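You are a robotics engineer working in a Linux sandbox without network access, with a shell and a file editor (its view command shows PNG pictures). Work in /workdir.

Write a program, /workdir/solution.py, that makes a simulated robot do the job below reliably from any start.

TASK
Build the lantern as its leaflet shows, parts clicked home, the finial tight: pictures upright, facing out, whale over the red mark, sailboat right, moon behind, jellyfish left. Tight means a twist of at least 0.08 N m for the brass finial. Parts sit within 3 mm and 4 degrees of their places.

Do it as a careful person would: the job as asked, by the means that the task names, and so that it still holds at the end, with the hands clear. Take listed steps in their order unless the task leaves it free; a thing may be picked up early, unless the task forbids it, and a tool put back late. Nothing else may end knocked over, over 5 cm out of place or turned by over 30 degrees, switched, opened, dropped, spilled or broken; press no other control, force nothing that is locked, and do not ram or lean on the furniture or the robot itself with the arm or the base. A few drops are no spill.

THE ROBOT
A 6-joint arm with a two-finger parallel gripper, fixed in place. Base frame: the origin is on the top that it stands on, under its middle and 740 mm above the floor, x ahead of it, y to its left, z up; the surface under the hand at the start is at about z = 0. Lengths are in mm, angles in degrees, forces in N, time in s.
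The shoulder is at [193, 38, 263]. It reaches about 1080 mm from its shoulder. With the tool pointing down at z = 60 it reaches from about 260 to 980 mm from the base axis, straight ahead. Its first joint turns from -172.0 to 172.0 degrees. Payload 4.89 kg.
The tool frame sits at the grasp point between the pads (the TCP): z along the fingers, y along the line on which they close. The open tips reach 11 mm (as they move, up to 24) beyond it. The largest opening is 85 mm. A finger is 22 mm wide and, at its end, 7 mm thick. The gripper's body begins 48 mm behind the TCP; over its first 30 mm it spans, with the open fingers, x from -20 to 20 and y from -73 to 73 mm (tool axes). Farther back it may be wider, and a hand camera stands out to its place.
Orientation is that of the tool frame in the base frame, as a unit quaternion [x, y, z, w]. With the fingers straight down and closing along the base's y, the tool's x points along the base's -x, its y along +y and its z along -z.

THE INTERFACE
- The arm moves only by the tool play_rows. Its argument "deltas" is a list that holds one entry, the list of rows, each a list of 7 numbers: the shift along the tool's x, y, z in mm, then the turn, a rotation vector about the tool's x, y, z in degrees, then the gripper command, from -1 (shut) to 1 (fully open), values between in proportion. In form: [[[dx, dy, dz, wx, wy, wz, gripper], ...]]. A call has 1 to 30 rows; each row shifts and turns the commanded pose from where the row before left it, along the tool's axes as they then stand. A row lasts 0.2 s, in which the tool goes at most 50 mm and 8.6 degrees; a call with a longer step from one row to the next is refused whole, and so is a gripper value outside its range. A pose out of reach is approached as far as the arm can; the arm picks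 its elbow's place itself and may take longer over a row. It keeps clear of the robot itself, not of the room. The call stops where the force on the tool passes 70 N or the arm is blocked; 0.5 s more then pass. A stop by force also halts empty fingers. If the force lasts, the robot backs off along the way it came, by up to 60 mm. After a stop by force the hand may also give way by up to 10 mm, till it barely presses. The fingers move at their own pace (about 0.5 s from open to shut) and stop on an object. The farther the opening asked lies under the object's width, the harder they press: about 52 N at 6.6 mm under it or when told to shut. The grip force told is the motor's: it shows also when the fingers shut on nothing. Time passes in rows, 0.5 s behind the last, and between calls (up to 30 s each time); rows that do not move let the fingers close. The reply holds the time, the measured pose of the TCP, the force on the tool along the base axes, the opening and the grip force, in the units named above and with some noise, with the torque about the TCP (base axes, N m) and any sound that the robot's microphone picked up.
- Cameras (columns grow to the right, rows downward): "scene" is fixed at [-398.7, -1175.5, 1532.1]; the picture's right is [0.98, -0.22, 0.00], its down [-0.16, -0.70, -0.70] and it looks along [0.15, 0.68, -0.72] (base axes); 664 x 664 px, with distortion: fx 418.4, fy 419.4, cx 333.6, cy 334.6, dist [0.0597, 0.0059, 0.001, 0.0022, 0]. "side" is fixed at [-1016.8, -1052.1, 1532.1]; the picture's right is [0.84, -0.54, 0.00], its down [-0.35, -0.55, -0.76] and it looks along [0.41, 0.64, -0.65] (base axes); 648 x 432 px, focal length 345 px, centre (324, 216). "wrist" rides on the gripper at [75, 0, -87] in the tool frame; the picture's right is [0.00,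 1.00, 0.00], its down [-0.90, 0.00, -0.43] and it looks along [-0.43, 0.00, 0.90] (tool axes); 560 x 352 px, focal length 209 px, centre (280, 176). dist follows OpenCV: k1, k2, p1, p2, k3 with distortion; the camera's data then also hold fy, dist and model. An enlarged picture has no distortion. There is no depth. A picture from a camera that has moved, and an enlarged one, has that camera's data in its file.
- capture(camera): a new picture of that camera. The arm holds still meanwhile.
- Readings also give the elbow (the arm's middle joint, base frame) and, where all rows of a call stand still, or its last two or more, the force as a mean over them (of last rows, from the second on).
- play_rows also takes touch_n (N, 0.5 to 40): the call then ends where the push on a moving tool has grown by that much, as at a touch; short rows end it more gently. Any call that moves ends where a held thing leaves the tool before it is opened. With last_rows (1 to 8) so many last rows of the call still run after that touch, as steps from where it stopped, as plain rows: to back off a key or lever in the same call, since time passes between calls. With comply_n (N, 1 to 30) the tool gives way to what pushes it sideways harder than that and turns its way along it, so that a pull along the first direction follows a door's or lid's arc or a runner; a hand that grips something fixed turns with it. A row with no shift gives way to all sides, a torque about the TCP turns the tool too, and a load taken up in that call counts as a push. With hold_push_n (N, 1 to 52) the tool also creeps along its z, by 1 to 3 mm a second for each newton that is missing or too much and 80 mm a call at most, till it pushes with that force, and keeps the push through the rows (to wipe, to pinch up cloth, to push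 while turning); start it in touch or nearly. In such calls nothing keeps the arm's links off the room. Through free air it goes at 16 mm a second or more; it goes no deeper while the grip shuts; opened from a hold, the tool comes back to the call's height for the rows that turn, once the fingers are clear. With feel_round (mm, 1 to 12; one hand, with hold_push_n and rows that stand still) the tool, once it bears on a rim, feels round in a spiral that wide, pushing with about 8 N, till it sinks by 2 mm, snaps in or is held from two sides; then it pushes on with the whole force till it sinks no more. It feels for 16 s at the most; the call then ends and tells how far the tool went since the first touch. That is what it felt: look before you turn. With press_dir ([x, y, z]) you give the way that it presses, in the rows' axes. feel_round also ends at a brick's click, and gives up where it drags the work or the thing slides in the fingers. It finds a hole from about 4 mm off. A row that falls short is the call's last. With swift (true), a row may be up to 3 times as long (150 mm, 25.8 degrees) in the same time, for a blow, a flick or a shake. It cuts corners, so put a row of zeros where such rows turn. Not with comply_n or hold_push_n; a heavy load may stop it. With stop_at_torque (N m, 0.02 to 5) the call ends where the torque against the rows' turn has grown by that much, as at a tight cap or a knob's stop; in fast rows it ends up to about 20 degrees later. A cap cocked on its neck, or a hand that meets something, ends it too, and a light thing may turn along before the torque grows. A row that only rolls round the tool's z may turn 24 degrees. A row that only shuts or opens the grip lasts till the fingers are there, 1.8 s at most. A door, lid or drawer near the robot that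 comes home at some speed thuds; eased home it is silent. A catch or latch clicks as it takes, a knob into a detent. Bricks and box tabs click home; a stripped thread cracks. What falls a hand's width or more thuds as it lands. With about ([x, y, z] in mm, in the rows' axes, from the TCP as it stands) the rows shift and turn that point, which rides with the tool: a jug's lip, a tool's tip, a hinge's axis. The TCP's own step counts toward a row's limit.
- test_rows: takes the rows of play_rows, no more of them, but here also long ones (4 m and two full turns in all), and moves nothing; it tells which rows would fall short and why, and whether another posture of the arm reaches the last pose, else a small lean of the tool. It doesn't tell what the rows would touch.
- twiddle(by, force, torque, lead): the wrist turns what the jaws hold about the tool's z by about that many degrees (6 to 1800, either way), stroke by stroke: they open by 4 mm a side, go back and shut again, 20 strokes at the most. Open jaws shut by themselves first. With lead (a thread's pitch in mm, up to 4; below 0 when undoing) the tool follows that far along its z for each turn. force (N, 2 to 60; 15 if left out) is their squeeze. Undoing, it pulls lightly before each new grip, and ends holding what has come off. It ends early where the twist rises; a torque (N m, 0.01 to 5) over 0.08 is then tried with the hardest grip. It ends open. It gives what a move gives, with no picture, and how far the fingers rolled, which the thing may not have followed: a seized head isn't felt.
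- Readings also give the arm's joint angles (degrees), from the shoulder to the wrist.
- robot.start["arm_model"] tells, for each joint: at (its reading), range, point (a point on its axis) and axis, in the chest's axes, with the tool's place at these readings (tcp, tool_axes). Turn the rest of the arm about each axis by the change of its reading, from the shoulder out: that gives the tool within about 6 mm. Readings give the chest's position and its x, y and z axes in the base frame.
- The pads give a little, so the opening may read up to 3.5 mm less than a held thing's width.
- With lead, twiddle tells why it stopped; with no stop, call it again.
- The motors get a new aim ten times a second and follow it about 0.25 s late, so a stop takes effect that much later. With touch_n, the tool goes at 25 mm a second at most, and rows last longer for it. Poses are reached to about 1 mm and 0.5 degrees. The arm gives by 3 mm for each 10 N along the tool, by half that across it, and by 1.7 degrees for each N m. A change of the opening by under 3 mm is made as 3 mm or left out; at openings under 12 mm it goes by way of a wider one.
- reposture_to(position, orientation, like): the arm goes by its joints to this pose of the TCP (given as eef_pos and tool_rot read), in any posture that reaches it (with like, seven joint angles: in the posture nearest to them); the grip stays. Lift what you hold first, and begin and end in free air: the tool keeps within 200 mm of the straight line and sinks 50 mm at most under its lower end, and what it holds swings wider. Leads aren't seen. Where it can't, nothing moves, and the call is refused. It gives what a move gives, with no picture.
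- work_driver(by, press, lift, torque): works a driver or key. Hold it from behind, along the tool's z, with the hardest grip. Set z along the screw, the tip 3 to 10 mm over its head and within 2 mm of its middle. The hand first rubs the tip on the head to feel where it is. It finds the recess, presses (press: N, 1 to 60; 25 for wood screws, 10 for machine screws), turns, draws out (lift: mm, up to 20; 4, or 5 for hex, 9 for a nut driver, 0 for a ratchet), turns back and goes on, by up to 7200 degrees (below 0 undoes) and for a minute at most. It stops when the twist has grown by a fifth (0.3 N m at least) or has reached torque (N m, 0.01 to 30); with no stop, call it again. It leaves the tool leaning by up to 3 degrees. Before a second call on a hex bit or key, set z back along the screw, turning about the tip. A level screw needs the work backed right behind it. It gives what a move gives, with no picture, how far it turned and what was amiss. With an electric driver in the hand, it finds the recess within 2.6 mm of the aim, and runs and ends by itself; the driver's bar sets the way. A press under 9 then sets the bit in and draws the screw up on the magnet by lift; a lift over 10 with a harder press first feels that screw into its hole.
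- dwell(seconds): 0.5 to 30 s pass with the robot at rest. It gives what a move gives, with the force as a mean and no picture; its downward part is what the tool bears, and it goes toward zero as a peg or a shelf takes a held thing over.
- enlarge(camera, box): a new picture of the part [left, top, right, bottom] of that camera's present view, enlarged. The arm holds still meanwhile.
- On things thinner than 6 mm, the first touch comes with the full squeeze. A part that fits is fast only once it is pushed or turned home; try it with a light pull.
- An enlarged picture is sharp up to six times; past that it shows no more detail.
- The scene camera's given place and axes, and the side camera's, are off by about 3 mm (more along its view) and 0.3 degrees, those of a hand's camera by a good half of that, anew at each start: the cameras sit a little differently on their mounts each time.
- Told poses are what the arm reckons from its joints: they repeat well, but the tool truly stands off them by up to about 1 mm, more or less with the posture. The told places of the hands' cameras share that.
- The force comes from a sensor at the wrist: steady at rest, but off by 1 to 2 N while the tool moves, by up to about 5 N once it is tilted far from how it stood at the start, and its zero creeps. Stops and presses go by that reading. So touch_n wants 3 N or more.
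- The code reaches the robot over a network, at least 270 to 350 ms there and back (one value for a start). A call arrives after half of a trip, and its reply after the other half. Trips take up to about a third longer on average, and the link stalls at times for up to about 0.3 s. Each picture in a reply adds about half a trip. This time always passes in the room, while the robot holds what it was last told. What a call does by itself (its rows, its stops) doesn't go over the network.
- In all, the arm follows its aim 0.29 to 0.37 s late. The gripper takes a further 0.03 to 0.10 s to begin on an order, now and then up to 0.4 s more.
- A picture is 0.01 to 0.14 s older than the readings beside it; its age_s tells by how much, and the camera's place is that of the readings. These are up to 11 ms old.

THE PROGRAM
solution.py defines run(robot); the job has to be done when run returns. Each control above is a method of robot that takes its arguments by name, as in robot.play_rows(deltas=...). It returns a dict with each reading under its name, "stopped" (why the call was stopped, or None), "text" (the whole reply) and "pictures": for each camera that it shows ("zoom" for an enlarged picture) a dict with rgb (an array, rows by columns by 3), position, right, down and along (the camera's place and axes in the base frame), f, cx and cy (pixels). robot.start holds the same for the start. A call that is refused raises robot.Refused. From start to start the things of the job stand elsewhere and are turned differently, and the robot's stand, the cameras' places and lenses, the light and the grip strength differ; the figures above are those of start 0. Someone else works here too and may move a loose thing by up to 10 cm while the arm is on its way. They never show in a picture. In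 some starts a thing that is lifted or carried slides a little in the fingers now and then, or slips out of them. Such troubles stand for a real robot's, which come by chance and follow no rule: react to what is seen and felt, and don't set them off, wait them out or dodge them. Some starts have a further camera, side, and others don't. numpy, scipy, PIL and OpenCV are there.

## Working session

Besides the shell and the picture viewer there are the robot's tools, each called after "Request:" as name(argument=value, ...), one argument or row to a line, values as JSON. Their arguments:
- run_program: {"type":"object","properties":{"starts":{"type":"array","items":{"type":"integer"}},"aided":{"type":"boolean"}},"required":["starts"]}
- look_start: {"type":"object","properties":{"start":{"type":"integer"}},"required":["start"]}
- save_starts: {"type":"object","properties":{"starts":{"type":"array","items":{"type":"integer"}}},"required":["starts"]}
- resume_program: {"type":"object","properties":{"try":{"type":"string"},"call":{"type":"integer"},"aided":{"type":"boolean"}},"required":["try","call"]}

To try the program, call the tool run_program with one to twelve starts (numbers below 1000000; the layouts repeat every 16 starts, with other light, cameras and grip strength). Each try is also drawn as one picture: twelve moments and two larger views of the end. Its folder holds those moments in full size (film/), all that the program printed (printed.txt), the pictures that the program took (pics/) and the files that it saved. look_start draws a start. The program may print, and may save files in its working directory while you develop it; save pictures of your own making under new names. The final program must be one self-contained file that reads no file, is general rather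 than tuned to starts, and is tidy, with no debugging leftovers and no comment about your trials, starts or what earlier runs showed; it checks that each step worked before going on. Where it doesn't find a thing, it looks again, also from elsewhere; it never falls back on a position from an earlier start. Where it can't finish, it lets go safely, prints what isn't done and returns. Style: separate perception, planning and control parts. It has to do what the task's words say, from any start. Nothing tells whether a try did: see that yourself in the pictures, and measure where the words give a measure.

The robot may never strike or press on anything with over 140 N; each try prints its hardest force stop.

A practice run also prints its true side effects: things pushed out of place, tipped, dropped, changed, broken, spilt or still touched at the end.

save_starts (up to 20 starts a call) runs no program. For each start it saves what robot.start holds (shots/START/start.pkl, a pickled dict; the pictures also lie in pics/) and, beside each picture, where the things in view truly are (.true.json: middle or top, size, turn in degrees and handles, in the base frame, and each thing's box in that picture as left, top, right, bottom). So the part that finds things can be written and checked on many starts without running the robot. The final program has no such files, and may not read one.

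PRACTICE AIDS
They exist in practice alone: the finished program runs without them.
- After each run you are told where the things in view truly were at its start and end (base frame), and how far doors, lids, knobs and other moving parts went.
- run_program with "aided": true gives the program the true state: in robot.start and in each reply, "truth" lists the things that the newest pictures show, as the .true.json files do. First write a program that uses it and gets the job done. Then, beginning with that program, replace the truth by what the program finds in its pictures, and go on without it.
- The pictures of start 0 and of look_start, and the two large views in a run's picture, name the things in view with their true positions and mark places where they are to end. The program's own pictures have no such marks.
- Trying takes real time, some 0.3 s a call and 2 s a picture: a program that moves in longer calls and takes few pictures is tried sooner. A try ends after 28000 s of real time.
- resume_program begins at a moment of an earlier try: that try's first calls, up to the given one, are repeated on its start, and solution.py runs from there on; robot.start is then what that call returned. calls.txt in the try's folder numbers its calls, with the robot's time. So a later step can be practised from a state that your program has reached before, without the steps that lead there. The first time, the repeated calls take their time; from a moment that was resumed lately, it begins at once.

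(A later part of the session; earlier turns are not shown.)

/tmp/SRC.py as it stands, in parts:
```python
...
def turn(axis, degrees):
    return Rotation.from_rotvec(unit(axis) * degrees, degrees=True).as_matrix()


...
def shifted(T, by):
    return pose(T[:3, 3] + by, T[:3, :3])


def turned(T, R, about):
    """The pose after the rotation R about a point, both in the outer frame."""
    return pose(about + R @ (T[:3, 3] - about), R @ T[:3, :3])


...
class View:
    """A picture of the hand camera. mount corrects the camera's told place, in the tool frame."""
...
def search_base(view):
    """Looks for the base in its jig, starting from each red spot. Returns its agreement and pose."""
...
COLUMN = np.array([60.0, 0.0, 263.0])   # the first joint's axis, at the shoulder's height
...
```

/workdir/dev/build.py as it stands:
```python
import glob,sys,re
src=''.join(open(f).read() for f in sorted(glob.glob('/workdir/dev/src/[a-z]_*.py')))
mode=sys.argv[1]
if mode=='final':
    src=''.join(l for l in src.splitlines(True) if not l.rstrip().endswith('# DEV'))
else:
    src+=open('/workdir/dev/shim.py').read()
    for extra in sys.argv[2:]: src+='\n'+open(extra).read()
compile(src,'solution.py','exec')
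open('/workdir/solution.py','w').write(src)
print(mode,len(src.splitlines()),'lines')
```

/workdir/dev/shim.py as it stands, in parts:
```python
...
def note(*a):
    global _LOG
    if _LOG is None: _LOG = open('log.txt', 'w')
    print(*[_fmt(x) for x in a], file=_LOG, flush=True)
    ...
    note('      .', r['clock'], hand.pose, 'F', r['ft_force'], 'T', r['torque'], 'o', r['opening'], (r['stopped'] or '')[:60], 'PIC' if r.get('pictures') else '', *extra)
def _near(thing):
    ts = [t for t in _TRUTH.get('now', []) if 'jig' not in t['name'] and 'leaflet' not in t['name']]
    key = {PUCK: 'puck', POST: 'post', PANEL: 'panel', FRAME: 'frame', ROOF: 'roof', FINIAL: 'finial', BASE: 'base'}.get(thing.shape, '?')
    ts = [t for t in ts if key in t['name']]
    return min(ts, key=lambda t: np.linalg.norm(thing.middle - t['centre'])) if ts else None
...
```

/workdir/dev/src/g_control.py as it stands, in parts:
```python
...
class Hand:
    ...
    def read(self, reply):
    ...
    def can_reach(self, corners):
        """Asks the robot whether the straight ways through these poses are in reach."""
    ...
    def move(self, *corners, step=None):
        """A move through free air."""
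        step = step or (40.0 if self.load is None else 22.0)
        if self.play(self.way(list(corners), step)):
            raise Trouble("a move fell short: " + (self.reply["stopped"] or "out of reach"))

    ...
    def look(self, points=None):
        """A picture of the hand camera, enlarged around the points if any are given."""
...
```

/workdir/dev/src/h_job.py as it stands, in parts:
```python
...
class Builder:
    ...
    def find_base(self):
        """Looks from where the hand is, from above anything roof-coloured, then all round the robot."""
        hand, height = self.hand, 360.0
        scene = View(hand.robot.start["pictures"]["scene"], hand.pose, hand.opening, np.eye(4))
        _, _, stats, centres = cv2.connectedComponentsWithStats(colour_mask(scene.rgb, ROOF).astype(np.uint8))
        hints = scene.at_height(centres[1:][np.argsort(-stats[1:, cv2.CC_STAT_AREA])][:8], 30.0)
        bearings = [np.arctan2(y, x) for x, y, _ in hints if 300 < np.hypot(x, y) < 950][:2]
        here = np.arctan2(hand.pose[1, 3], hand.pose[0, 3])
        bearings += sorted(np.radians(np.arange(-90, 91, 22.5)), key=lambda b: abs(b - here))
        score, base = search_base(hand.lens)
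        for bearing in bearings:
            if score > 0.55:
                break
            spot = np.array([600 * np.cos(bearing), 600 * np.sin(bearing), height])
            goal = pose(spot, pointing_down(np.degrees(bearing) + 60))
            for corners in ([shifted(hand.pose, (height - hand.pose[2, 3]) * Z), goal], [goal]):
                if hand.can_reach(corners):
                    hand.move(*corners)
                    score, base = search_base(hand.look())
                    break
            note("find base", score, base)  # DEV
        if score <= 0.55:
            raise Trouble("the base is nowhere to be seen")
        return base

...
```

Request:
run_program(
  starts=[0,2,4],
  aided=true,
)

```text
start 0: the program crashed; ended at 3 s after 2 calls; force stops 0; side effects: none; picture: runs/010_start0/film.png
truly, at the start (base frame, mm): whale panel middle [200.0, -255.0, 53.0], turned -90.0 degrees; sailboat panel middle [310.0, -365.0, 53.0], turned -90.0 degrees; moon panel middle [200.0, -365.0, 53.0], turned -90.0 degrees; jellyfish panel middle [310.0, -255.0, 53.0], turned -90.0 degrees; lantern top frame middle [323.0, -620.0, 24.0], turned -90.0 degrees; led puck middle [178.0, -594.0, 21.0], turned -34.0 degrees; grooved post middle [307.0, -712.0, 63.0], turned -90.0 degrees; grooved post middle [307.0, -758.0, 63.0], turned -90.0 degrees; grooved post middle [353.0, -712.0, 63.0], turned -90.0 degrees; grooved post middle [353.0, -758.0, 63.0], turned -90.0 degrees; lantern roof middle [147.0, -742.0, 40.0], turned -119.0 degrees; brass finial middle [82.0, -512.0, 12.0], turned 79.0 degrees; lantern leaflet middle [524.0, -514.0, 133.0], turned -87.0 degrees; lantern base middle [235.0, -490.0, 18.0], turned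 -90.0 degrees; slotted jig plate middle [265.0, -490.0, 12.0], turned -90.0 degrees
truly, at the end (base frame, mm): whale panel middle [200.0, -255.0, 53.0], turned -90.0 degrees; sailboat panel middle [310.0, -365.0, 53.0], turned -90.0 degrees; moon panel middle [200.0, -365.0, 53.0], turned -90.0 degrees; jellyfish panel middle [310.0, -255.0, 53.0], turned -90.0 degrees; lantern top frame middle [323.0, -620.0, 24.0], turned -90.0 degrees; led puck middle [178.0, -594.0, 21.0], turned -34.0 degrees; grooved post middle [307.0, -712.0, 63.0], turned -90.0 degrees; grooved post middle [307.0, -758.0, 63.0], turned -90.0 degrees; grooved post middle [353.0, -712.0, 63.0], turned -90.0 degrees; grooved post middle [353.0, -758.0, 63.0], turned -90.0 degrees; lantern roof middle [147.0, -742.0, 40.0], turned -119.0 degrees; brass finial middle [82.0, -512.0, 12.0], turned 79.0 degrees; lantern base middle [235.0, -490.0, 18.0], turned -90.0 degrees; slotted jig plate middle [265.0, -490.0, 12.0], turned -90.0 degrees; lantern leaflet middle [524.0, -514.0, 133.0], turned -87.0 degrees
Traceback (most recent call last):
  File "solution.py", line 1526, in run
    builder.build()
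    ~~~~~~~~~~~~~^^
  File "solution.py", line 1517, in build
    self.survey()
    ~~~~~~~~~~~^^
  File "solution.py", line 1202, in survey
    views = [self.view_of(points, distance, yaw + spin, aside, ahead) for distance, spin, aside, ahead in looks]
             ~~~~~~~~~~~~^^^^^^^^^^^^^^^^^^^^^^^^^^^^^^^^^^^^^^^^^^^^
  File "solution.py", line 1160, in view_of
    return self.hand.look(points)
           ~~~~~~~~~~~~~~^^^^^^^^
  File "solution.py", line 1090, in look
    self.read(self.robot.enlarge(camera="wrist", box=[int(round(v)) for v in (*corner, *(corner + size))]))
    ~~~~~~~~~^^^^^^^^^^^^^^^^^^^^^^^^^^^^^^^^^^^^^^^^^^^^^^^^^^^^^^^^^^^^^^^^^^^^^^^^^^^^^^^^^^^^^^^^^^^^^^
  File "solution.py", line 990, in read
    self.pose = pose(reply["eef_pos"], Rotation.from_quat(reply["tool_rot"]).as_matrix())
                     ~~~~~^^^^^^^^^^^
KeyError: 'eef_pos'

start 2: the program ran to its end; ended at 8 s after 22 calls; force stops 0; side effects: none; picture: runs/010_start2/film.png
truly, at the start (base frame, mm): whale panel middle [200.0, -255.0, 53.0], turned -90.0 degrees; sailboat panel middle [310.0, -365.0, 53.0], turned -90.0 degrees; moon panel middle [200.0, -365.0, 53.0], turned -90.0 degrees; jellyfish panel middle [310.0, -255.0, 53.0], turned -90.0 degrees; lantern top frame middle [323.0, -620.0, 24.0], turned -90.0 degrees; led puck middle [134.0, -490.0, 17.0], turned 54.0 degrees; grooved post middle [307.0, -712.0, 63.0], turned -90.0 degrees; grooved post middle [307.0, -758.0, 63.0], turned -90.0 degrees; grooved post middle [353.0, -712.0, 63.0], turned -90.0 degrees; grooved post middle [353.0, -758.0, 63.0], turned -90.0 degrees; lantern roof middle [133.0, -765.0, 38.0], turned -14.0 degrees; brass finial middle [238.0, -602.0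, 21.0], turned -92.0 degrees
truly, at the end (base frame, mm): whale panel middle [200.0, -255.0, 53.0], turned -90.0 degrees; sailboat panel middle [310.0, -365.0, 53.0], turned -90.0 degrees; moon panel middle [200.0, -365.0, 53.0], turned -90.0 degrees; jellyfish panel middle [310.0, -255.0, 53.0], turned -90.0 degrees; lantern top frame middle [323.0, -620.0, 24.0], turned -90.0 degrees; led puck middle [134.0, -490.0, 17.0], turned 54.0 degrees; grooved post middle [307.0, -712.0, 63.0], turned -90.0 degrees; grooved post middle [307.0, -758.0, 63.0], turned -90.0 degrees; grooved post middle [353.0, -712.0, 63.0], turned -90.0 degrees; grooved post middle [353.0, -758.0, 63.0], turned -90.0 degrees; lantern roof middle [133.0, -765.0, 38.0], turned -14.0 degrees; brass finial middle [238.0, -602.0, 21.0], turned -92.0 degrees
Stopped: the base is nowhere to be seen.
Not done: LED puck, post 1, post 2, post 3, post 4, whale panel, sailboat panel, moon panel, jellyfish panel, top frame, roof, finial

start 4: the program crashed; ended at 5 s after 3 calls; force stops 0; side effects: none; picture: runs/010_start4/film.png
truly, at the start (base frame, mm): whale panel middle [200.0, -255.0, 53.0], turned -90.0 degrees; sailboat panel middle [310.0, -365.0, 53.0], turned -90.0 degrees; moon panel middle [200.0, -365.0, 53.0], turned -90.0 degrees; jellyfish panel middle [310.0, -255.0, 53.0], turned -90.0 degrees; lantern top frame middle [323.0, -620.0, 24.0], turned -90.0 degrees; led puck middle [149.0, -299.0, 21.0], turned -125.0 degrees; grooved post middle [307.0, -712.0, 63.0], turned -90.0 degrees; grooved post middle [307.0, -758.0, 63.0], turned -90.0 degrees; grooved post middle [353.0, -712.0, 63.0], turned -90.0 degrees; grooved post middle [353.0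, -758.0, 63.0], turned -90.0 degrees; lantern roof middle [186.0, -787.0, 40.0], turned 106.0 degrees; brass finial middle [113.0, -666.0, 9.0], turned -143.0 degrees; slotted jig plate middle [265.0, -490.0, 12.0], turned -90.0 degrees; lantern base middle [235.0, -490.0, 18.0], turned -90.0 degrees; lantern leaflet middle [529.0, -590.0, 133.0], turned -82.0 degrees
truly, at the end (base frame, mm): whale panel middle [200.0, -255.0, 53.0], turned -90.0 degrees; sailboat panel middle [310.0, -365.0, 53.0], turned -90.0 degrees; moon panel middle [200.0, -365.0, 53.0], turned -90.0 degrees; jellyfish panel middle [310.0, -255.0, 53.0], turned -90.0 degrees; lantern top frame middle [323.0, -620.0, 24.0], turned -90.0 degrees; led puck middle [149.0, -299.0, 21.0], turned -125.0 degrees; grooved post middle [307.0, -712.0, 63.0], turned -90.0 degrees; grooved post middle [307.0, -758.0, 63.0], turned -90.0 degrees; grooved post middle [353.0, -712.0, 63.0], turned -90.0 degrees; grooved post middle [353.0, -758.0, 63.0], turned -90.0 degrees; lantern roof middle [186.0, -787.0, 40.0], turned 106.0 degrees; brass finial middle [113.0, -666.0, 9.0], turned -143.0 degrees; lantern base middle [235.0, -490.0, 18.0], turned -90.0 degrees; slotted jig plate middle [265.0, -490.0, 12.0], turned -90.0 degrees
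Traceback (most recent call last):
  File "solution.py", line 1526, in run
    builder.build()
    ~~~~~~~~~~~~~^^
  File "solution.py", line 1517, in build
    self.survey()
    ~~~~~~~~~~~^^
  File "solution.py", line 1198, in survey
    self.parts["base"] = base = self.find_base()
                                ~~~~~~~~~~~~~~^^
  File "solution.py", line 1189, in find_base
    score, base = search_base(hand.look())
                              ~~~~~~~~~^^
  File "solution.py", line 1084, in look
    self.read(self.robot.capture(camera="wrist"))
    ~~~~~~~~~^^^^^^^^^^^^^^^^^^^^^^^^^^^^^^^^^^^^
  File "solution.py", line 990, in read
    self.pose = pose(reply["eef_pos"], Rotation.from_quat(reply["tool_rot"]).as_matrix())
                     ~~~~~^^^^^^^^^^^
KeyError: 'eef_pos'
```

```bash
cd /workdir; cat runs/010_start2/log.txt | cut -c1-200 | head -30; cat runs/010_start2/calls.txt | head -8 | cut -c1-250; cat runs/010_start4/log.txt | cut -c1-200
```

```text
      . 0.00 <-198.9 -750.4 228.4 lean0 roll-119> F [-0.1, 0.1, 0.2] T [-0.01, -0.02, 0.0] o 85.30  PIC
find base 0.00 None
find base 0.00 None
find base 0.00 None
find base 0.00 None
find base 0.00 None
find base 0.00 None
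find base 0.00 None
find base 0.00 None
find base 0.00 None
find base 0.00 None
find base 0.00 None
1 0.4 s test_rows
2 0.7 s test_rows
3 1.0 s test_rows
4 1.4 s test_rows
5 1.7 s test_rows
6 2.0 s test_rows
7 2.4 s test_rows
8 2.7 s test_rows
      . 0.00 <363.4 -280.7 301.1 lean0 roll-62> F [0.1, 0.1, 0.2] T [-0.02, 0.01, 0.0] o 85.10  PIC
      . 4.30 <139.2 -583.9 359.3 lean0 roll-79> F [-0.2, 0.8, -0.3] T [-0.12, -0.04, -0.01] o 85.10  
```

```bash
cd /workdir/dev/src; python3 - <<'E'
s=open('g_control.py').read()
s=s.replace('''            self.read(self.robot.capture(camera="wrist"))
            return View(self.reply["pictures"]["wrist"], self.pose, self.opening, self.mount)
''','''            return View(self.robot.capture(camera="wrist")["pictures"]["wrist"], self.pose, self.opening, self.mount)
''')
s=s.replace('''        self.read(self.robot.enlarge(camera="wrist", box=[int(round(v)) for v in (*corner, *(corner + size))]))
        return View(self.reply["pictures"]["zoom"], self.pose, self.opening, self.mount)
''','''        reply = self.robot.enlarge(camera="wrist", box=[int(round(v)) for v in (*corner, *(corner + size))])
        note_picture(reply)  # DEV
        return View(reply["pictures"]["zoom"], self.pose, self.opening, self.mount)
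''')
open('g_control.py','w').write(s)
s=open('h_job.py').read()
old=s[s.index("            for corners in ([shifted(hand.pose, (height"):s.index('            note("find base"')]
new='''            for swing_by in (0, 15, 30):
                clear = turned(hand.pose, turn(Z, -np.sign(here) * swing_by), COLUMN)
                corners = [clear, shifted(clear, (height - clear[2, 3]) * Z), goal]
                if hand.can_reach(corners):
                    hand.move(*corners)
                    score, base = search_base(hand.look())
                    break
'''
s=s.replace(old,new)
open('h_job.py','w').write(s)
s=open('../shim.py').read()
s=s.replace("def _near(thing):","def note_picture(r):\n    _TRUTH['now'] = r.get('truth') or _TRUTH.get('now') or []\ndef _near(thing):")
open('../shim.py','w').write(s)
E
cd ..; python3 build.py dev
```

```text
dev 1576 lines
```

Request:
run_program(
  starts=[0,2],
  aided=true,
)

```text
start 0: the program ran to its end; ended at 559 s after 399 calls; force stops 0; side effects: lantern whale is still touched; picture: runs/011_start0/film.png
truly, at the start (base frame, mm): whale panel middle [200.0, -255.0, 53.0], turned -90.0 degrees; sailboat panel middle [310.0, -365.0, 53.0], turned -90.0 degrees; moon panel middle [200.0, -365.0, 53.0], turned -90.0 degrees; jellyfish panel middle [310.0, -255.0, 53.0], turned -90.0 degrees; lantern top frame middle [323.0, -620.0, 24.0], turned -90.0 degrees; led puck middle [178.0, -594.0, 21.0], turned -34.0 degrees; grooved post middle [307.0, -712.0, 63.0], turned -90.0 degrees; grooved post middle [307.0, -758.0, 63.0], turned -90.0 degrees; grooved post middle [353.0, -712.0, 63.0], turned -90.0 degrees; grooved post middle [353.0, -758.0, 63.0], turned -90.0 degrees; lantern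 roof middle [147.0, -742.0, 40.0], turned -119.0 degrees; brass finial middle [82.0, -512.0, 12.0], turned 79.0 degrees; lantern leaflet middle [524.0, -514.0, 133.0], turned -87.0 degrees; lantern base middle [235.0, -490.0, 18.0], turned -90.0 degrees; slotted jig plate middle [265.0, -490.0, 12.0], turned -90.0 degrees
truly, at the end (base frame, mm): whale panel middle [195.0, -443.0, 194.0], turned -89.0 degrees; sailboat panel middle [310.0, -365.0, 53.0], turned -90.0 degrees; moon panel middle [200.0, -365.0, 53.0], turned -90.0 degrees; jellyfish panel middle [310.0, -255.0, 53.0], turned -90.0 degrees; lantern top frame middle [323.0, -620.0, 24.0], turned -90.0 degrees; led puck middle [235.0, -490.0, 28.0], turned -33.0 degrees; grooved post middle [193.0, -449.0, 70.0], turned -90.0 degrees; grooved post middle [194.0, -531.0, 70.0], turned -90.0 degrees; grooved post middle [275.0, -449.0, 70.0], turned -90.0 degrees; grooved post middle [276.0, -531.0, 70.0], turned -90.0 degrees; lantern roof middle [147.0, -742.0, 40.0], turned -119.0 degrees; brass finial middle [82.0, -512.0, 12.0], turned 79.0 degrees; lantern base middle [235.0, -490.0, 18.0], turned -90.0 degrees; slotted jig plate middle [265.0, -490.0, 12.0], turned -90.0 degrees; lantern leaflet middle [524.0, -514.0, 133.0], turned -87.0 degrees
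Stopped: todo.
Not done: whale panel, sailboat panel, moon panel, jellyfish panel, top frame, roof, finial

start 2: the program ran to its end; ended at 1248 s after 754 calls; force stops 0; side effects: none; picture: runs/011_start2/film.png
truly, at the start (base frame, mm): whale panel middle [200.0, -255.0, 53.0], turned -90.0 degrees; sailboat panel middle [310.0, -365.0, 53.0], turned -90.0 degrees; moon panel middle [200.0, -365.0, 53.0], turned -90.0 degrees; jellyfish panel middle [310.0, -255.0, 53.0], turned -90.0 degrees; lantern top frame middle [323.0, -620.0, 24.0], turned -90.0 degrees; led puck middle [134.0, -490.0, 17.0], turned 54.0 degrees; grooved post middle [307.0, -712.0, 63.0], turned -90.0 degrees; grooved post middle [307.0, -758.0, 63.0], turned -90.0 degrees; grooved post middle [353.0, -712.0, 63.0], turned -90.0 degrees; grooved post middle [353.0, -758.0, 63.0], turned -90.0 degrees; lantern roof middle [133.0, -765.0, 38.0], turned -14.0 degrees; brass finial middle [238.0, -602.0, 21.0], turned -92.0 degrees
truly, at the end (base frame, mm): sailboat panel middle [235.0, -531.0, 71.0], turned 0.0 degrees; jellyfish panel middle [234.0, -449.0, 71.0], turned -180.0 degrees; lantern top frame middle [234.0, -490.0, 121.0], turned -90.0 degrees; grooved post middle [193.0, -449.0, 70.0], turned -90.0 degrees; grooved post middle [194.0, -531.0, 70.0], turned -90.0 degrees; grooved post middle [275.0, -449.0, 70.0], turned -90.0 degrees; grooved post middle [276.0, -531.0, 70.0], turned -90.0 degrees; lantern roof middle [234.0, -490.0, 149.0], turned 0.0 degrees; brass finial middle [234.0, -490.0, 183.0], turned -80.0 degrees; lantern base middle [234.0, -490.0, 18.0], turned -90.0 degrees; slotted jig plate middle [265.0, -490.0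, 12.0], turned -90.0 degrees; lantern leaflet middle [528.0, -408.0, 133.0], turned -97.0 degrees
```

```bash
cd /workdir; grep -v '^      \.' runs/011_start2/log.txt | cut -c1-170 | grep -v -E '^(eef_pos|tool_rot|ft_force|torque|opening|gripper_force|joint|elbow|chest|truth|mean force|clock)' | head -210
```

```text
find base 0.90 [238.4 -489.3 18.0 y0.2 t0.0]
   truth lantern base [235.0, -490.0, 18.0] -90.00 0 # 1
mount (1.86 -1.12 0.71) (0.14 -0.05 -0.09)
survey roof 0.77 [132.7 -766.6 39.6 y76.7 t11.8]
survey finial 0.67 [237.9 -601.5 21.1 y-34.4 t32.8]
survey LED puck 0.82 [135.0 -491.1 14.4 y36.5 t162.5]
examine LED puck 0.84 [135.0 -490.8 14.4 y34.2 t161.1] guess [135.0 -491.1 14.4 y36.5 t162.5]
  searched 0.83 [133.8 -490.8 17.6 y-32.3 t19.0]
   truth led puck [134.0, -490.0, 17.0] 54.00 20 # 3
STEP LED puck error 101.71 19.01
TROUBLE LED puck a move fell short: out of reach
examine LED puck 0.70 [134.1 -490.7 17.5 y-33.5 t19.3] guess [133.8 -490.8 17.6 y-32.3 t19.0]
  searched 0.73 [134.2 -490.7 17.6 y-25.3 t19.6]
   truth led puck [134.0, -490.0, 17.0] 54.00 20 # 4
STEP LED puck error 101.32 19.63
stage LED puck [105.1 -491.1 11.5 y180.0 t0.0] tool <109.9 -491.1 32.3 lean12 roll-94>
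pick LED puck 0.82 [134.2 -490.6 17.7 y-179.5 t20.0] tool <131.7 -490.8 38.7 lean8 roll-102> 60
   truth led puck [134.0, -490.0, 17.0] 54.00 20 # 5
hold 0.36 (-3.02 -0.12 32.98) prior (-3.09 0.00 32.94)
  slid 0.55 (-3.82 -0.41 34.03) (-0.00 1.81 0.00)
  slid 0.66 (-2.15 -0.59 32.54) (-0.00 0.40 0.04)
   truth led puck [104.0, -492.0, 25.0] 53.00 1 # 6
lower (0, 0) 1.08
examine LED puck 0.72 [105.0 -491.4 12.0 y-177.2 t0.3] guess [104.5 -491.1 12.6 y179.7 t0.3]
  searched 0.73 [105.0 -491.4 11.9 y170.7 t0.3]
   truth led puck [105.0, -490.0, 12.0] 53.00 0 # 7
STEP LED puck error 130.95 0.29
pick LED puck 0.84 [105.1 -491.4 12.0 y0.1 t0.4] tool <104.9 -491.4 33.4 lean0 roll-56> 60
   truth led puck [105.0, -490.0, 12.0] 53.00 0 # 8
hold 0.43 (-0.04 -0.11 33.02) prior (0.00 0.00 33.04)
  slid 0.66 (-1.03 -0.58 34.12) (-0.29 -0.26 -0.00)
   truth led puck [235.0, -492.0, 51.0] 54.00 1 # 9
lower (0, 0) 0.27
support base 0.68 [234.3 -490.4 18.2 y0.1 t0.1]
examine LED puck 0.62 [234.1 -490.2 28.3 y3.1 t1.0] guess [234.8 -490.5 27.5 y0.2 t0.2]
  searched 0.61 [234.1 -490.2 28.2 y4.6 t1.0]
   truth led puck [234.0, -489.0, 28.0] 54.00 0 # 10
STEP LED puck error 0.52 0.94
examine post 1 0.82 [352.8 -712.5 64.2 y0.3 t0.1] guess [353.8 -712.3 63.0 y0.2 t0.0]
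   truth grooved post [353.0, -712.0, 63.0] -90.00 0 # 11
STEP post 1 error 274.45 0.15
pick post 1 0.84 [352.8 -712.7 64.0 y-0.1 t0.1] tool <352.7 -712.5 107.2 lean0 roll-78> 32
   truth grooved post [353.0, -712.0, 63.0] -90.00 0 # 12
hold 0.58 (0.37 -0.55 96.56) prior (0.36 0.00 96.54)
  slid 0.72 (-0.11 -0.58 97.83) (0.04 0.38 0.05)
   truth grooved post [276.0, -449.0, 94.0] -90.00 1 # 13
lower (0, 0) 0.87
support base 0.69 [233.9 -490.5 18.3 y0.3 t0.2]
examine post 1 0.76 [274.6 -448.7 70.6 y-0.1 t0.1] guess [275.5 -448.8 70.1 y0.3 t0.3]
   truth grooved post [275.0, -448.0, 70.0] -90.00 0 # 14
STEP post 1 error 0.68 0.41
examine post 2 0.83 [353.0 -758.1 64.2 y0.4 t0.1] guess [354.0 -758.3 63.0 y0.2 t0.0]
   truth grooved post [353.0, -758.0, 63.0] -90.00 0 # 15
STEP post 2 error 239.83 0.18
pick post 2 0.58 [353.0 -758.3 63.8 y-0.1 t0.2] tool <353.0 -758.1 107.2 lean0 roll-79> 32
   truth grooved post [353.0, -758.0, 63.0] -90.00 0 # 16
hold 0.22 (0.18 -0.34 95.93) prior (0.21 0.00 95.92)
  slid 0.73 (-0.58 -0.79 97.56) (0.03 -0.10 0.09)
   truth grooved post [275.0, -532.0, 93.0] -89.00 1 # 17
lower (0, 0) 0.76
support base 0.72 [234.0 -490.4 18.4 y0.2 t0.2]
examine post 2 0.78 [275.3 -530.7 71.2 y0.6 t0.1] guess [275.1 -531.3 69.9 y0.2 t0.4]
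   truth grooved post [275.0, -530.0, 70.0] -90.00 0 # 18
STEP post 2 error 1.10 0.45
examine post 3 0.81 [306.8 -712.4 64.5 y0.3 t0.1] guess [307.8 -712.4 63.0 y0.2 t0.0]
   truth grooved post [307.0, -712.0, 63.0] -90.00 0 # 19
STEP post 3 error 286.57 0.20
pick post 3 0.83 [306.8 -712.7 64.1 y-0.2 t0.1] tool <306.8 -712.4 107.5 lean0 roll-81> 32
   truth grooved post [307.0, -712.0, 63.0] -90.00 0 # 20
hold 0.38 (1.14 -0.43 96.22) prior (1.03 0.00 96.20)
  slid 0.70 (0.82 -0.68 97.32) (0.02 0.37 0.09)
   truth grooved post [192.0, -449.0, 93.0] -89.00 0 # 21
lower (0, 0) 8.30
hold 0.73 (0.88 -0.75 97.35) prior (0.82 -0.68 97.32)
   truth grooved post [193.0, -449.0, 88.0] -90.00 0 # 22
lower (1.1, 0.0) 1.18
support base 0.63 [233.9 -490.6 18.5 y0.2 t0.4]
examine post 3 0.66 [192.8 -448.7 70.7 y-1.5 t0.8] guess [193.2 -448.9 70.6 y0.5 t0.5]
  searched 0.68 [192.7 -447.8 68.5 y-0.1 t0.5]
   truth grooved post [193.0, -448.0, 70.0] -90.00 0 # 23
STEP post 3 error 3.07 0.95
support base 0.64 [234.1 -490.6 18.5 y0.2 t0.5]
examine post 3 0.67 [192.9 -448.2 68.7 y-0.9 t0.9] guess [192.7 -447.8 68.5 y-0.1 t0.5]
  searched 0.67 [192.9 -448.1 75.8 y-1.0 t0.7]
   truth grooved post [193.0, -448.0, 70.0] -89.00 0 # 24
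STEP post 3 error 5.45 1.68
support base 0.65 [234.1 -490.7 18.3 y0.3 t0.5]
examine post 3 0.60 [192.9 -448.3 75.5 y-1.4 t0.7] guess [192.9 -448.1 75.8 y-1.0 t0.7]
  searched 0.61 [192.9 -448.9 72.9 y-1.9 t0.3]
   truth grooved post [193.0, -448.0, 70.0] -89.00 0 # 25
STEP post 3 error 2.78 2.28
support base 0.67 [234.1 -491.0 18.0 y0.2 t0.4]
examine post 3 0.64 [193.0 -449.2 72.6 y-1.7 t0.3] guess [192.9 -448.9 72.9 y-1.9 t0.3]
  searched 0.65 [192.9 -447.8 77.0 y-0.3 t0.8]
   truth grooved post [193.0, -449.0, 70.0] -89.00 0 # 26
STEP post 3 error 7.28 1.29
pick post 3 0.65 [192.9 -448.0 76.9 y-0.7 t0.9] tool <192.8 -447.2 120.1 lean1 roll0> 32
   truth grooved post [193.0, -449.0, 70.0] -89.00 0 # 27
hold 0.60 (-0.11 -0.41 95.29) prior (-0.05 0.00 95.29)
  slid 0.71 (-0.33 -0.44 100.86) (0.75 0.12 0.04)
   truth grooved post [192.0, -451.0, 88.0] -89.00 1 # 28
lower (0, 0) 2.11
support base 0.63 [233.9 -490.6 18.5 y0.2 t0.5]
examine post 3 0.61 [192.9 -449.2 70.8 y-2.8 t0.2] guess [193.1 -448.8 71.3 y0.2 t0.4]
  searched 0.61 [192.9 -449.2 70.8 y-2.9 t0.2]
   truth grooved post [193.0, -448.0, 70.0] -90.00 0 # 29
STEP post 3 error 0.93 3.07
examine post 4 0.83 [306.9 -758.4 63.7 y0.3 t0.1] guess [308.0 -758.4 63.0 y0.2 t0.0]
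   truth grooved post [307.0, -758.0, 63.0] -90.00 0 # 30
STEP post 4 error 253.44 0.49
pick post 4 0.84 [306.9 -758.7 63.4 y-0.2 t0.1] tool <306.9 -758.4 106.8 lean0 roll-82> 32
   truth grooved post [307.0, -758.0, 63.0] -90.00 0 # 31
hold 0.53 (0.54 -0.50 95.78) prior (0.31 0.00 95.73)
  slid 0.74 (0.53 -0.53 96.73) (0.12 0.48 0.06)
   truth grooved post [195.0, -531.0, 94.0] -90.00 1 # 32
lower (0, 0) 8.03
hold 0.74 (0.38 -0.22 96.68) prior (0.53 -0.53 96.73)
   truth grooved post [194.0, -532.0, 88.0] -90.00 1 # 33
lower (1.1, 0.0) 1.38
support base 0.69 [234.2 -491.2 18.2 y0.5 t0.5]
examine post 4 0.75 [193.7 -531.0 69.3 y-0.3 t0.8] guess [193.7 -531.1 70.3 y0.2 t0.1]
   truth grooved post [194.0, -531.0, 70.0] -90.00 0 # 34
STEP post 4 error 2.03 0.81
examine panel 1 0.94 [199.7 -255.9 53.4 y0.2 t0.1] guess [199.4 -255.8 53.0 y0.2 t0.0]
   truth whale panel [200.0, -255.0, 53.0] -90.00 0 # 35
examine whale panel 0.84 [199.9 -255.8 53.4 y-179.8 t0.3] guess [199.7 -255.9 53.4 y-179.8 t0.1]
   truth whale panel [200.0, -255.0, 53.0] -90.00 0 # 36
STEP whale panel error 236.96 0.63
pick whale panel 0.88 [199.7 -255.8 53.4 y-179.8 t0.1] tool <199.6 -255.7 98.4 lean0 roll1> 21
   truth whale panel [200.0, -255.0, 53.0] -90.00 0 # 37
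hold 0.81 (-0.47 -0.32 88.81) prior (-0.51 0.00 88.82)
   truth whale panel [192.0, -493.0, 182.0] -90.00 0 # 38
lower (0, 0) 96.19
hold 0.85 (-0.41 -0.35 88.80) prior (-0.47 -0.32 88.81)
   truth whale panel [193.0, -492.0, 175.0] -90.00 0 # 39
lower (1.1, 0.0) 96.20
hold 0.85 (-0.32 -0.47 88.79) prior (-0.41 -0.35 88.80)
   truth whale panel [192.0, -492.0, 175.0] -90.00 0 # 40
lower (0.0, 1.1) 96.11
hold 0.85 (-0.22 -0.43 88.79) prior (-0.32 -0.47 88.79)
   truth whale panel [193.0, -493.0, 175.0] -90.00 0 # 41
lower (-1.1, 0.0) 96.00
hold 0.84 (-0.14 -0.22 88.79) prior (-0.22 -0.43 88.79)
   truth whale panel [194.0, -493.0, 175.0] -89.00 0 # 42
lower (0.0, -1.1) 0.19
support base 0.60 [233.9 -490.8 18.8 y0.7 t0.4]
examine whale panel 0.92 [193.1 -491.4 72.1 y-179.2 t0.1] guess [192.9 -491.1 71.3 y-179.3 t0.5]
   truth whale panel [193.0, -491.0, 71.0] -89.00 0 # 43
STEP whale panel error 0.70 0.56
examine panel 2 0.76 [310.4 -255.8 53.5 y0.2 t1.1] guess [309.4 -255.4 53.0 y0.2 t0.0]
   truth jellyfish panel [310.0, -255.0, 53.0] -90.00 0 # 44
examine panel 3 0.83 [200.2 -365.5 53.5 y0.2 t0.4] guess [199.7 -365.8 53.0 y0.2 t0.0]
   truth moon panel [200.0, -365.0, 53.0] -90.00 0 # 45
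examine panel 4 0.76 [310.5 -365.6 53.8 y0.2 t1.1] guess [309.7 -365.4 53.0 y0.2 t0.0]
   truth sailboat panel [310.0, -365.0, 53.0] -90.00 0 # 46
examine sailboat panel 0.75 [310.7 -365.8 53.7 y-179.8 t1.1] guess [310.5 -365.6 53.8 y-179.8 t1.1]
   truth sailboat panel [310.0, -365.0, 53.0] -90.00 0 # 47
STEP sailboat panel error 183.98 90.46
pick sailboat panel 0.71 [310.5 -365.8 53.7 y-179.8 t0.8] tool <309.9 -365.7 98.7 lean1 roll16> 21
   truth sailboat panel [310.0, -365.0, 53.0] -90.00 0 # 48
hold 0.07 (-0.03 -0.02 89.41) prior (-0.02 0.00 89.42)
  slid 0.84 (1.60 -1.03 88.94) (-0.18 -0.02 0.28)
  slid 0.87 (0.98 -1.08 92.19) (-0.28 -0.04 0.18)
   truth sailboat panel [232.0, -532.0, 182.0] 0.00 0 # 49
lower (0, 0) -2.27
support base 0.60 [234.4 -491.1 18.8 y0.7 t0.4]
examine sailboat panel 0.70 [235.2 -532.4 69.6 y-89.3 t3.0] guess [235.2 -531.3 69.1 y-89.2 t0.1]
   truth sailboat panel [235.0, -530.0, 71.0] 1.00 0 # 50
STEP sailboat panel error 2.13 3.24
examine moon panel 0.84 [199.9 -365.6 53.6 y-179.8 t0.2] guess [200.2 -365.5 53.5 y-179.8 t0.4]
   truth moon panel [200.0, -365.0, 53.0] -90.00 0 # 51
STEP moon panel error 147.23 179.51
pick moon panel 0.80 [199.8 -365.6 53.6 y-179.8 t0.1] tool <199.7 -365.6 98.6 lean0 roll1> 21
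   truth moon panel [200.0, -365.0, 53.0] -90.00 0 # 52
hold 0.60 (-0.08 0.13 88.78) prior (-0.14 0.00 88.79)
  slid 0.74 (4.31 0.30 87.86) (-1.38 -0.08 0.06)
  slid 0.75 (3.94 0.32 88.08) (-1.22 -0.07 0.07)
  slid 0.76 (2.33 0.31 87.97) (1.44 -0.06 0.06)
   truth moon panel [275.0, -492.0, 183.0] 90.00 0 # 53
lower (0, 0) 1.95
support base 0.76 [234.4 -490.6 19.2 y0.8 t0.4]
examine moon panel 0.64 [275.7 -490.6 73.7 y0.9 t0.3] guess [274.8 -490.8 74.0 y0.9 t0.3]
  searched 0.64 [275.7 -490.6 73.7 y0.9 t0.3]
   truth moon panel [275.0, -490.0, 71.0] 91.00 0 # 54
STEP moon panel error 1.46 0.65
examine jellyfish panel 0.76 [310.4 -255.7 53.6 y-179.8 t1.2] guess [310.4 -255.8 53.5 y-179.8 t1.1]
   truth jellyfish panel [310.0, -255.0, 53.0] -90.00 0 # 55
STEP jellyfish panel error 209.58 89.36
pick jellyfish panel 0.59 [310.3 -255.7 53.6 y-179.9 t1.0] tool <309.5 -255.7 98.6 lean1 roll21> 21
   truth jellyfish panel [310.0, -255.0, 53.0] -90.00 0 # 56
hold 0.19 (0.31 0.07 88.70) prior (0.28 0.00 88.69)
  slid 0.74 (1.15 0.84 87.07) (0.12 0.03 -0.37)
  slid 0.75 (0.77 0.86 89.28) (-0.18 0.03 -0.38)
   truth jellyfish panel [233.0, -451.0, 182.0] -179.00 1 # 57
lower (0, 0) -1.08
support base 0.75 [234.3 -491.0 19.9 y0.8 t0.3]
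examine jellyfish panel 0.91 [233.9 -450.5 71.6 y91.1 t0.8] guess [233.7 -449.4 71.3 y90.9 t0.5]
   truth jellyfish panel [235.0, -449.0, 71.0] -179.00 0 # 58
STEP jellyfish panel error 1.41 0.96
examine top frame 0.75 [323.0 -621.1 23.8 y0.2 t0.2] guess [323.5 -620.4 23.5 y0.2 t0.0]
   truth lantern top frame [323.0, -620.0, 24.0] -90.00 0 # 59
STEP top frame error 185.85 0.64
pick top frame 0.70 [323.1 -621.0 23.8 y0.2 t0.2] tool <322.9 -577.5 43.9 lean0 roll-78> 39
   truth lantern top frame [323.0, -620.0, 24.0] -90.00 0 # 60
hold 0.39 (-0.68 -43.62 24.90) prior (-0.63 -43.60 24.91)
  slid 0.54 (-0.41 -43.91 23.15) (-0.06 0.34 0.04)
   truth lantern top frame [233.0, -492.0, 144.0] -89.00 0 # 61
lower (0, 0) 5.12
hold 0.54 (-0.29 -43.94 23.31) prior (-0.41 -43.91 23.15)
   truth lantern top frame [234.0, -491.0, 136.0] -89.00 1 # 62
```

```bash
cd /workdir; grep -v '^      \.' runs/011_start2/log.txt | cut -c1-170 | grep -v -E '^(eef_pos|tool_rot|ft_force|torque|opening|gripper_force|joint|elbow|chest|truth|mean force|clock)' | tail -n +211; grep -n -A3 "TROUBLE LED" -B6 runs/011_start2/log.txt | cut -c1-260; grep -n -B12 -A3 "lower (0, 0) 8.30" runs/011_start2/log.txt | cut -c1-200;  grep -n -A12 "lower (0, 0) 8.30" runs/011_start2/log.txt | cut -c1-200
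```

```text
lower (1.1, 0.0) 6.05
hold 0.59 (-0.43 -44.09 23.34) prior (-0.29 -43.94 23.31)
  slid 0.71 (-0.64 -44.52 23.86) (-0.05 -0.17 0.04)
  slid 0.71 (-0.63 -44.52 23.86) (-0.05 -0.16 0.04)
   truth lantern top frame [236.0, -491.0, 136.0] -89.00 1 # 63
lower (0.0, 1.1) -0.51
support base 0.73 [234.6 -490.9 20.3 y0.8 t0.3]
examine top frame 0.79 [233.8 -490.3 121.0 y0.9 t0.1] guess [233.8 -490.4 121.8 y0.8 t0.1]
   truth lantern top frame [234.0, -489.0, 121.0] -89.00 0 # 64
STEP top frame error 1.96 0.25
examine roof 0.72 [131.3 -765.7 39.2 y77.6 t11.6] guess [132.7 -766.6 39.6 y76.7 t11.8]
  searched 0.72 [131.3 -765.7 39.2 y77.6 t11.6]
   truth lantern roof [132.0, -765.0, 38.0] -13.00 12 # 65
STEP roof error 313.81 17.63
pick roof 0.84 [131.1 -765.7 39.2 y77.6 t11.7] tool <125.0 -765.6 69.8 lean12 roll-87> 44
   truth lantern roof [132.0, -765.0, 38.0] -13.00 12 # 66
hold 0.67 (-0.20 -0.39 62.12) prior (-0.50 0.00 62.25)
  slid 0.77 (0.13 -0.54 61.61) (0.08 0.12 0.23)
   truth lantern roof [234.0, -489.0, 168.0] 1.00 0 # 67
lower (0, 0) 3.07
support top frame 0.66 [234.2 -491.0 121.0 y0.7 t0.1]
examine roof 0.59 [233.4 -490.3 150.9 y90.6 t0.1] guess [233.6 -489.3 151.2 y90.7 t0.4]
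  searched 0.59 [233.4 -490.3 150.9 y90.6 t0.1]
   truth lantern roof [234.0, -489.0, 149.0] 0.00 0 # 68
STEP roof error 1.78 0.16
examine finial 0.35 [237.8 -602.1 22.9 y-32.9 t31.8] guess [237.9 -601.5 21.1 y-34.4 t32.8]
  searched 0.42 [237.8 -602.1 23.2 y-74.1 t32.4]
   truth brass finial [238.0, -602.0, 21.0] -92.00 0 # 69
   truth brass finial [238.0, -602.0, 21.0] -92.00 0 # 70
search finial 0.64 [237.5 -603.8 20.9 y88.0 t30.6] 0.61 [237.2 -601.7 22.6 y118.2 t28.3] 0.60 [236.5 -602.1 22.0 y124.9 t35.9]
examine finial 0.31 [237.8 -603.9 21.3 y89.0 t25.9] guess [237.5 -603.8 20.9 y88.0 t30.6]
  searched 0.43 [237.6 -601.8 23.2 y-83.2 t31.2]
   truth brass finial [238.0, -602.0, 21.0] -92.00 0 # 71
STEP finial error 194.83 31.16
stage finial [235.5 -610.7 21.0 y120.0 t0.0] tool <239.9 -626.9 34.1 lean48 roll-6>
pick finial 0.28 [237.6 -601.9 23.1 y110.2 t31.1] tool <236.0 -610.0 42.8 lean19 roll-8> 40
   truth brass finial [238.0, -602.0, 21.0] -92.00 0 # 72
TROUBLE finial the finial is no longer where it was
examine finial 0.40 [237.6 -602.0 23.4 y-84.2 t29.0] guess [237.6 -601.8 23.2 y-83.2 t31.2]
  searched 0.43 [237.5 -602.2 23.1 y-88.3 t30.1]
   truth brass finial [238.0, -602.0, 21.0] -92.00 0 # 73
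STEP finial error 195.18 30.04
stage finial [235.5 -610.7 21.0 y120.0 t0.0] tool <243.9 -625.2 34.1 lean48 roll-14>
pick finial 0.34 [237.7 -602.4 22.8 y109.7 t30.1] tool <240.2 -609.7 42.8 lean18 roll-13> 40
   truth brass finial [238.0, -602.0, 21.0] -92.00 0 # 74
hold 0.43 (-7.22 -0.19 29.50) prior (-7.14 0.00 29.51)
   truth brass finial [236.0, -610.0, 33.0] -85.00 30 # 75
lower (0, 0) 3.25
examine finial 0.14 [234.9 -608.9 23.7 y119.6 t2.8] guess [235.5 -610.1 24.3 y119.7 t0.1]
  searched 0.53 [232.2 -603.5 21.1 y-176.0 t3.0]
   truth brass finial [233.0, -603.0, 21.0] -83.00 0 # 76
STEP finial error 197.54 2.98
stage finial [205.5 -620.8 21.0 y0.0 t0.0] tool <202.9 -623.4 36.6 lean12 roll-138>
pick finial 0.66 [232.2 -603.5 21.2 y0.0 t2.4] tool <230.2 -606.7 36.6 lean12 roll-135> 40
   truth brass finial [233.0, -603.0, 21.0] -83.00 0 # 77
hold 0.51 (1.74 -0.10 27.26) prior (1.96 -0.00 27.33)
  slid 0.64 (0.36 -0.27 28.44) (0.36 -0.41 0.00)
   truth brass finial [206.0, -620.0, 35.0] -83.00 2 # 78
lower (0, 0) -0.16
examine finial 0.39 [204.7 -622.3 21.2 y-4.8 t5.0] guess [205.7 -621.3 20.9 y-0.2 t0.2]
  searched 0.58 [204.6 -622.8 21.4 y1.8 t2.7]
   truth brass finial [205.0, -622.0, 21.0] -83.00 0 # 79
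STEP finial error 210.96 2.66
pick finial 0.48 [204.6 -622.8 21.4 y0.1 t2.2] tool <205.0 -623.4 36.4 lean3 roll-43> 40
   truth brass finial [205.0, -622.0, 21.0] -83.00 0 # 80
hold 0.43 (-0.38 -0.18 26.92) prior (-0.42 0.00 26.91)
  slid 0.55 (-1.55 -0.46 27.65) (-1.98 -1.99 -0.00)
  slid 0.62 (-2.28 -0.61 28.21) (-3.11 -3.11 -0.00)
   truth brass finial [233.0, -490.0, 208.0] -81.00 2 # 81
lower (0, 0) 3.59
twiddle clock: 1186.7
fingers rolled: 900.0
strokes: 6 None
   truth brass finial [235.0, -490.0, 185.0] 114.00 0 [173.0, 197.0]
twiddle clock: 1240.5
fingers rolled: 550.0
strokes: 4
stopped: the grip shut on nothing the grip shut on nothing
   truth brass finial [234.0, -490.0, 183.0] -80.00 0 [171.0, 195.0]
TROUBLE finial a move fell short: stopped in row 3: the held thing left the tool; the commanded pose is now the measured one
support roof 0.70 [233.3 -490.9 150.9 y90.1 t0.0]
examine finial 0.41 [233.4 -490.1 185.5 y0.8 t2.5] guess [234.4 -490.6 186.5 y0.7 t0.2]
  searched 0.47 [233.8 -491.0 183.8 y-29.9 t1.2]
   truth brass finial [234.0, -490.0, 183.0] -80.00 0 # 82
STEP finial error 1.04 1.14
19-examine LED puck 0.84 [135.0 -490.8 14.4 y34.2 t161.1] guess [135.0 -491.1 14.4 y36.5 t162.5]
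20-  searched 0.83 [133.8 -490.8 17.6 y-32.3 t19.0]
21-   truth led puck [134.0, -490.0, 17.0] 54.00 20 # 3
22-STEP LED puck error 101.71 19.01
23-      . 61.60 <175.7 -410.2 91.5 lean0 roll-93> F [0.0, 0.2, -0.8] T [-0.03, 0.0, -0.02] o 85.30  
24-      . 63.80 <112.8 -489.8 91.8 lean19 roll-110> F [0.7, 0.6, -0.2] T [-0.06, 0.09, -0.04] o 60.50   out of reach, approached as far as the arm can: row 6 (row 6: the arm would meet the robot's body; short by 11.0 mm and 0.0 degrees)
25:TROUBLE LED puck a move fell short: out of reach
26-      . 65.10 <112.9 -489.8 91.9 lean19 roll-110> F [0.6, 0.6, -0.1] T [-0.07, 0.09, -0.06] o 60.50  
27-      . 67.30 <176.1 -411.0 87.7 lean0 roll-93> F [0.0, 0.2, -0.3] T [-0.03, 0.01, 0.0] o 85.30  
28-      . 70.30 <177.4 -566.5 77.8 lean0 roll-92> F [-0.3, 0.3, -0.8] T [-0.03, -0.04, 0.02] o 85.30  
210-      . 291.20 <307.7 -712.8 107.3 lean0 roll-81> F [-0.2, 0.9, 1.6] T [0.03, 0.01, 0.0] o 13.90  
211-      . 292.80 <307.9 -713.0 126.7 lean0 roll-81> F [-0.4, 0.3, -0.5] T [-0.03, -0.06, 0.0] o 13.90  
212-      . 297.90 <192.6 -449.6 137.4 lean0 roll-91> F [-0.8, 0.4, -0.1] T [-0.04, -0.11, 0.01] o 13.90  
213-hold 0.38 (1.14 -0.43 96.22) prior (1.03 0.00 96.20)
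214-  slid 0.70 (0.82 -0.68 97.32) (0.02 0.37 0.09)
215-   truth grooved post [192.0, -449.0, 93.0] -89.00 0 # 21
216-      . 299.80 <192.5 -449.6 129.4 lean0 roll-90> F [-0.3, -0.1, 0.0] T [0.02, -0.04, 0.01] o 13.90  
217-      . 301.00 <192.4 -449.7 128.1 lean0 roll-90> F [-0.3, 0.4, 0.2] T [-0.05, -0.04, 0.01] o 13.90  
218-      . 302.20 <193.3 -448.0 129.1 lean0 roll-91> F [-0.2, -0.3, -0.5] T [0.05, -0.01, 0.0] o 13.90  
219-      . 303.50 <192.6 -449.6 129.0 lean1 roll-91> F [-0.1, 0.2, -0.3] T [-0.02, 0.0, -0.01] o 13.90  
220-      . 304.70 <192.9 -449.5 127.8 lean0 roll-90> F [-0.1, 0.0, -0.5] T [0.01, -0.01, 0.0] o 13.90  
221-      . 306.50 <193.0 -449.2 123.0 lean1 roll-90> F [0.6, -0.1, -1.2] T [0.03, -0.07, 0.0] o 13.90 stopped in row 5: the force on the tool changed by as much a 
222:lower (0, 0) 8.30
223-      . 307.90 <193.1 -449.2 132.6 lean0 roll-90> F [-0.4, 0.4, -1.3] T [-0.05, -0.05, -0.01] o 13.90  
224-hold 0.73 (0.88 -0.75 97.35) prior (0.82 -0.68 97.32)
225-   truth grooved post [193.0, -449.0, 88.0] -90.00 0 # 22
222:lower (0, 0) 8.30
223-      . 307.90 <193.1 -449.2 132.6 lean0 roll-90> F [-0.4, 0.4, -1.3] T [-0.05, -0.05, -0.01] o 13.90  
224-hold 0.73 (0.88 -0.75 97.35) prior (0.82 -0.68 97.32)
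225-   truth grooved post [193.0, -449.0, 88.0] -90.00 0 # 22
226-      . 309.80 <193.7 -449.1 128.8 lean0 roll-91> F [-0.5, 0.4, -0.8] T [-0.05, -0.07, 0.01] o 13.90  
227-      . 311.00 <193.6 -449.2 128.7 lean0 roll-91> F [-1.1, 0.0, -0.2] T [0.0, -0.14, 0.0] o 13.90  
228-      . 312.30 <193.6 -449.1 128.6 lean0 roll-90> F [-0.8, -0.1, -0.5] T [0.03, -0.1, 0.01] o 13.90  
229-      . 313.50 <194.8 -448.8 128.7 lean0 roll-90> F [-0.9, -0.1, -0.1] T [0.01, -0.1, 0.01] o 13.90  
230-      . 314.70 <193.2 -448.0 128.4 lean1 roll-91> F [-0.4, 0.1, -0.4] T [0.0, -0.05, 0.01] o 13.90  
231-      . 317.10 <193.2 -448.2 115.9 lean1 roll-91> F [-0.4, 0.2, 0.5] T [-0.03, -0.05, 0.0] o 13.90 stopped in row 7: the force on the tool changed by as much a 
232-lower (1.1, 0.0) 1.18
233-      . 318.30 <193.2 -448.5 115.8 lean1 roll-91> F [-0.3, 0.9, 7.6] T [0.13, -0.01, 0.01] o 13.90  
234-      . 319.50 <193.6 -448.3 115.6 lean1 roll-91> F [-1.5, 1.5, 15.2] T [0.04, 0.02, -0.01] o 13.90  
```

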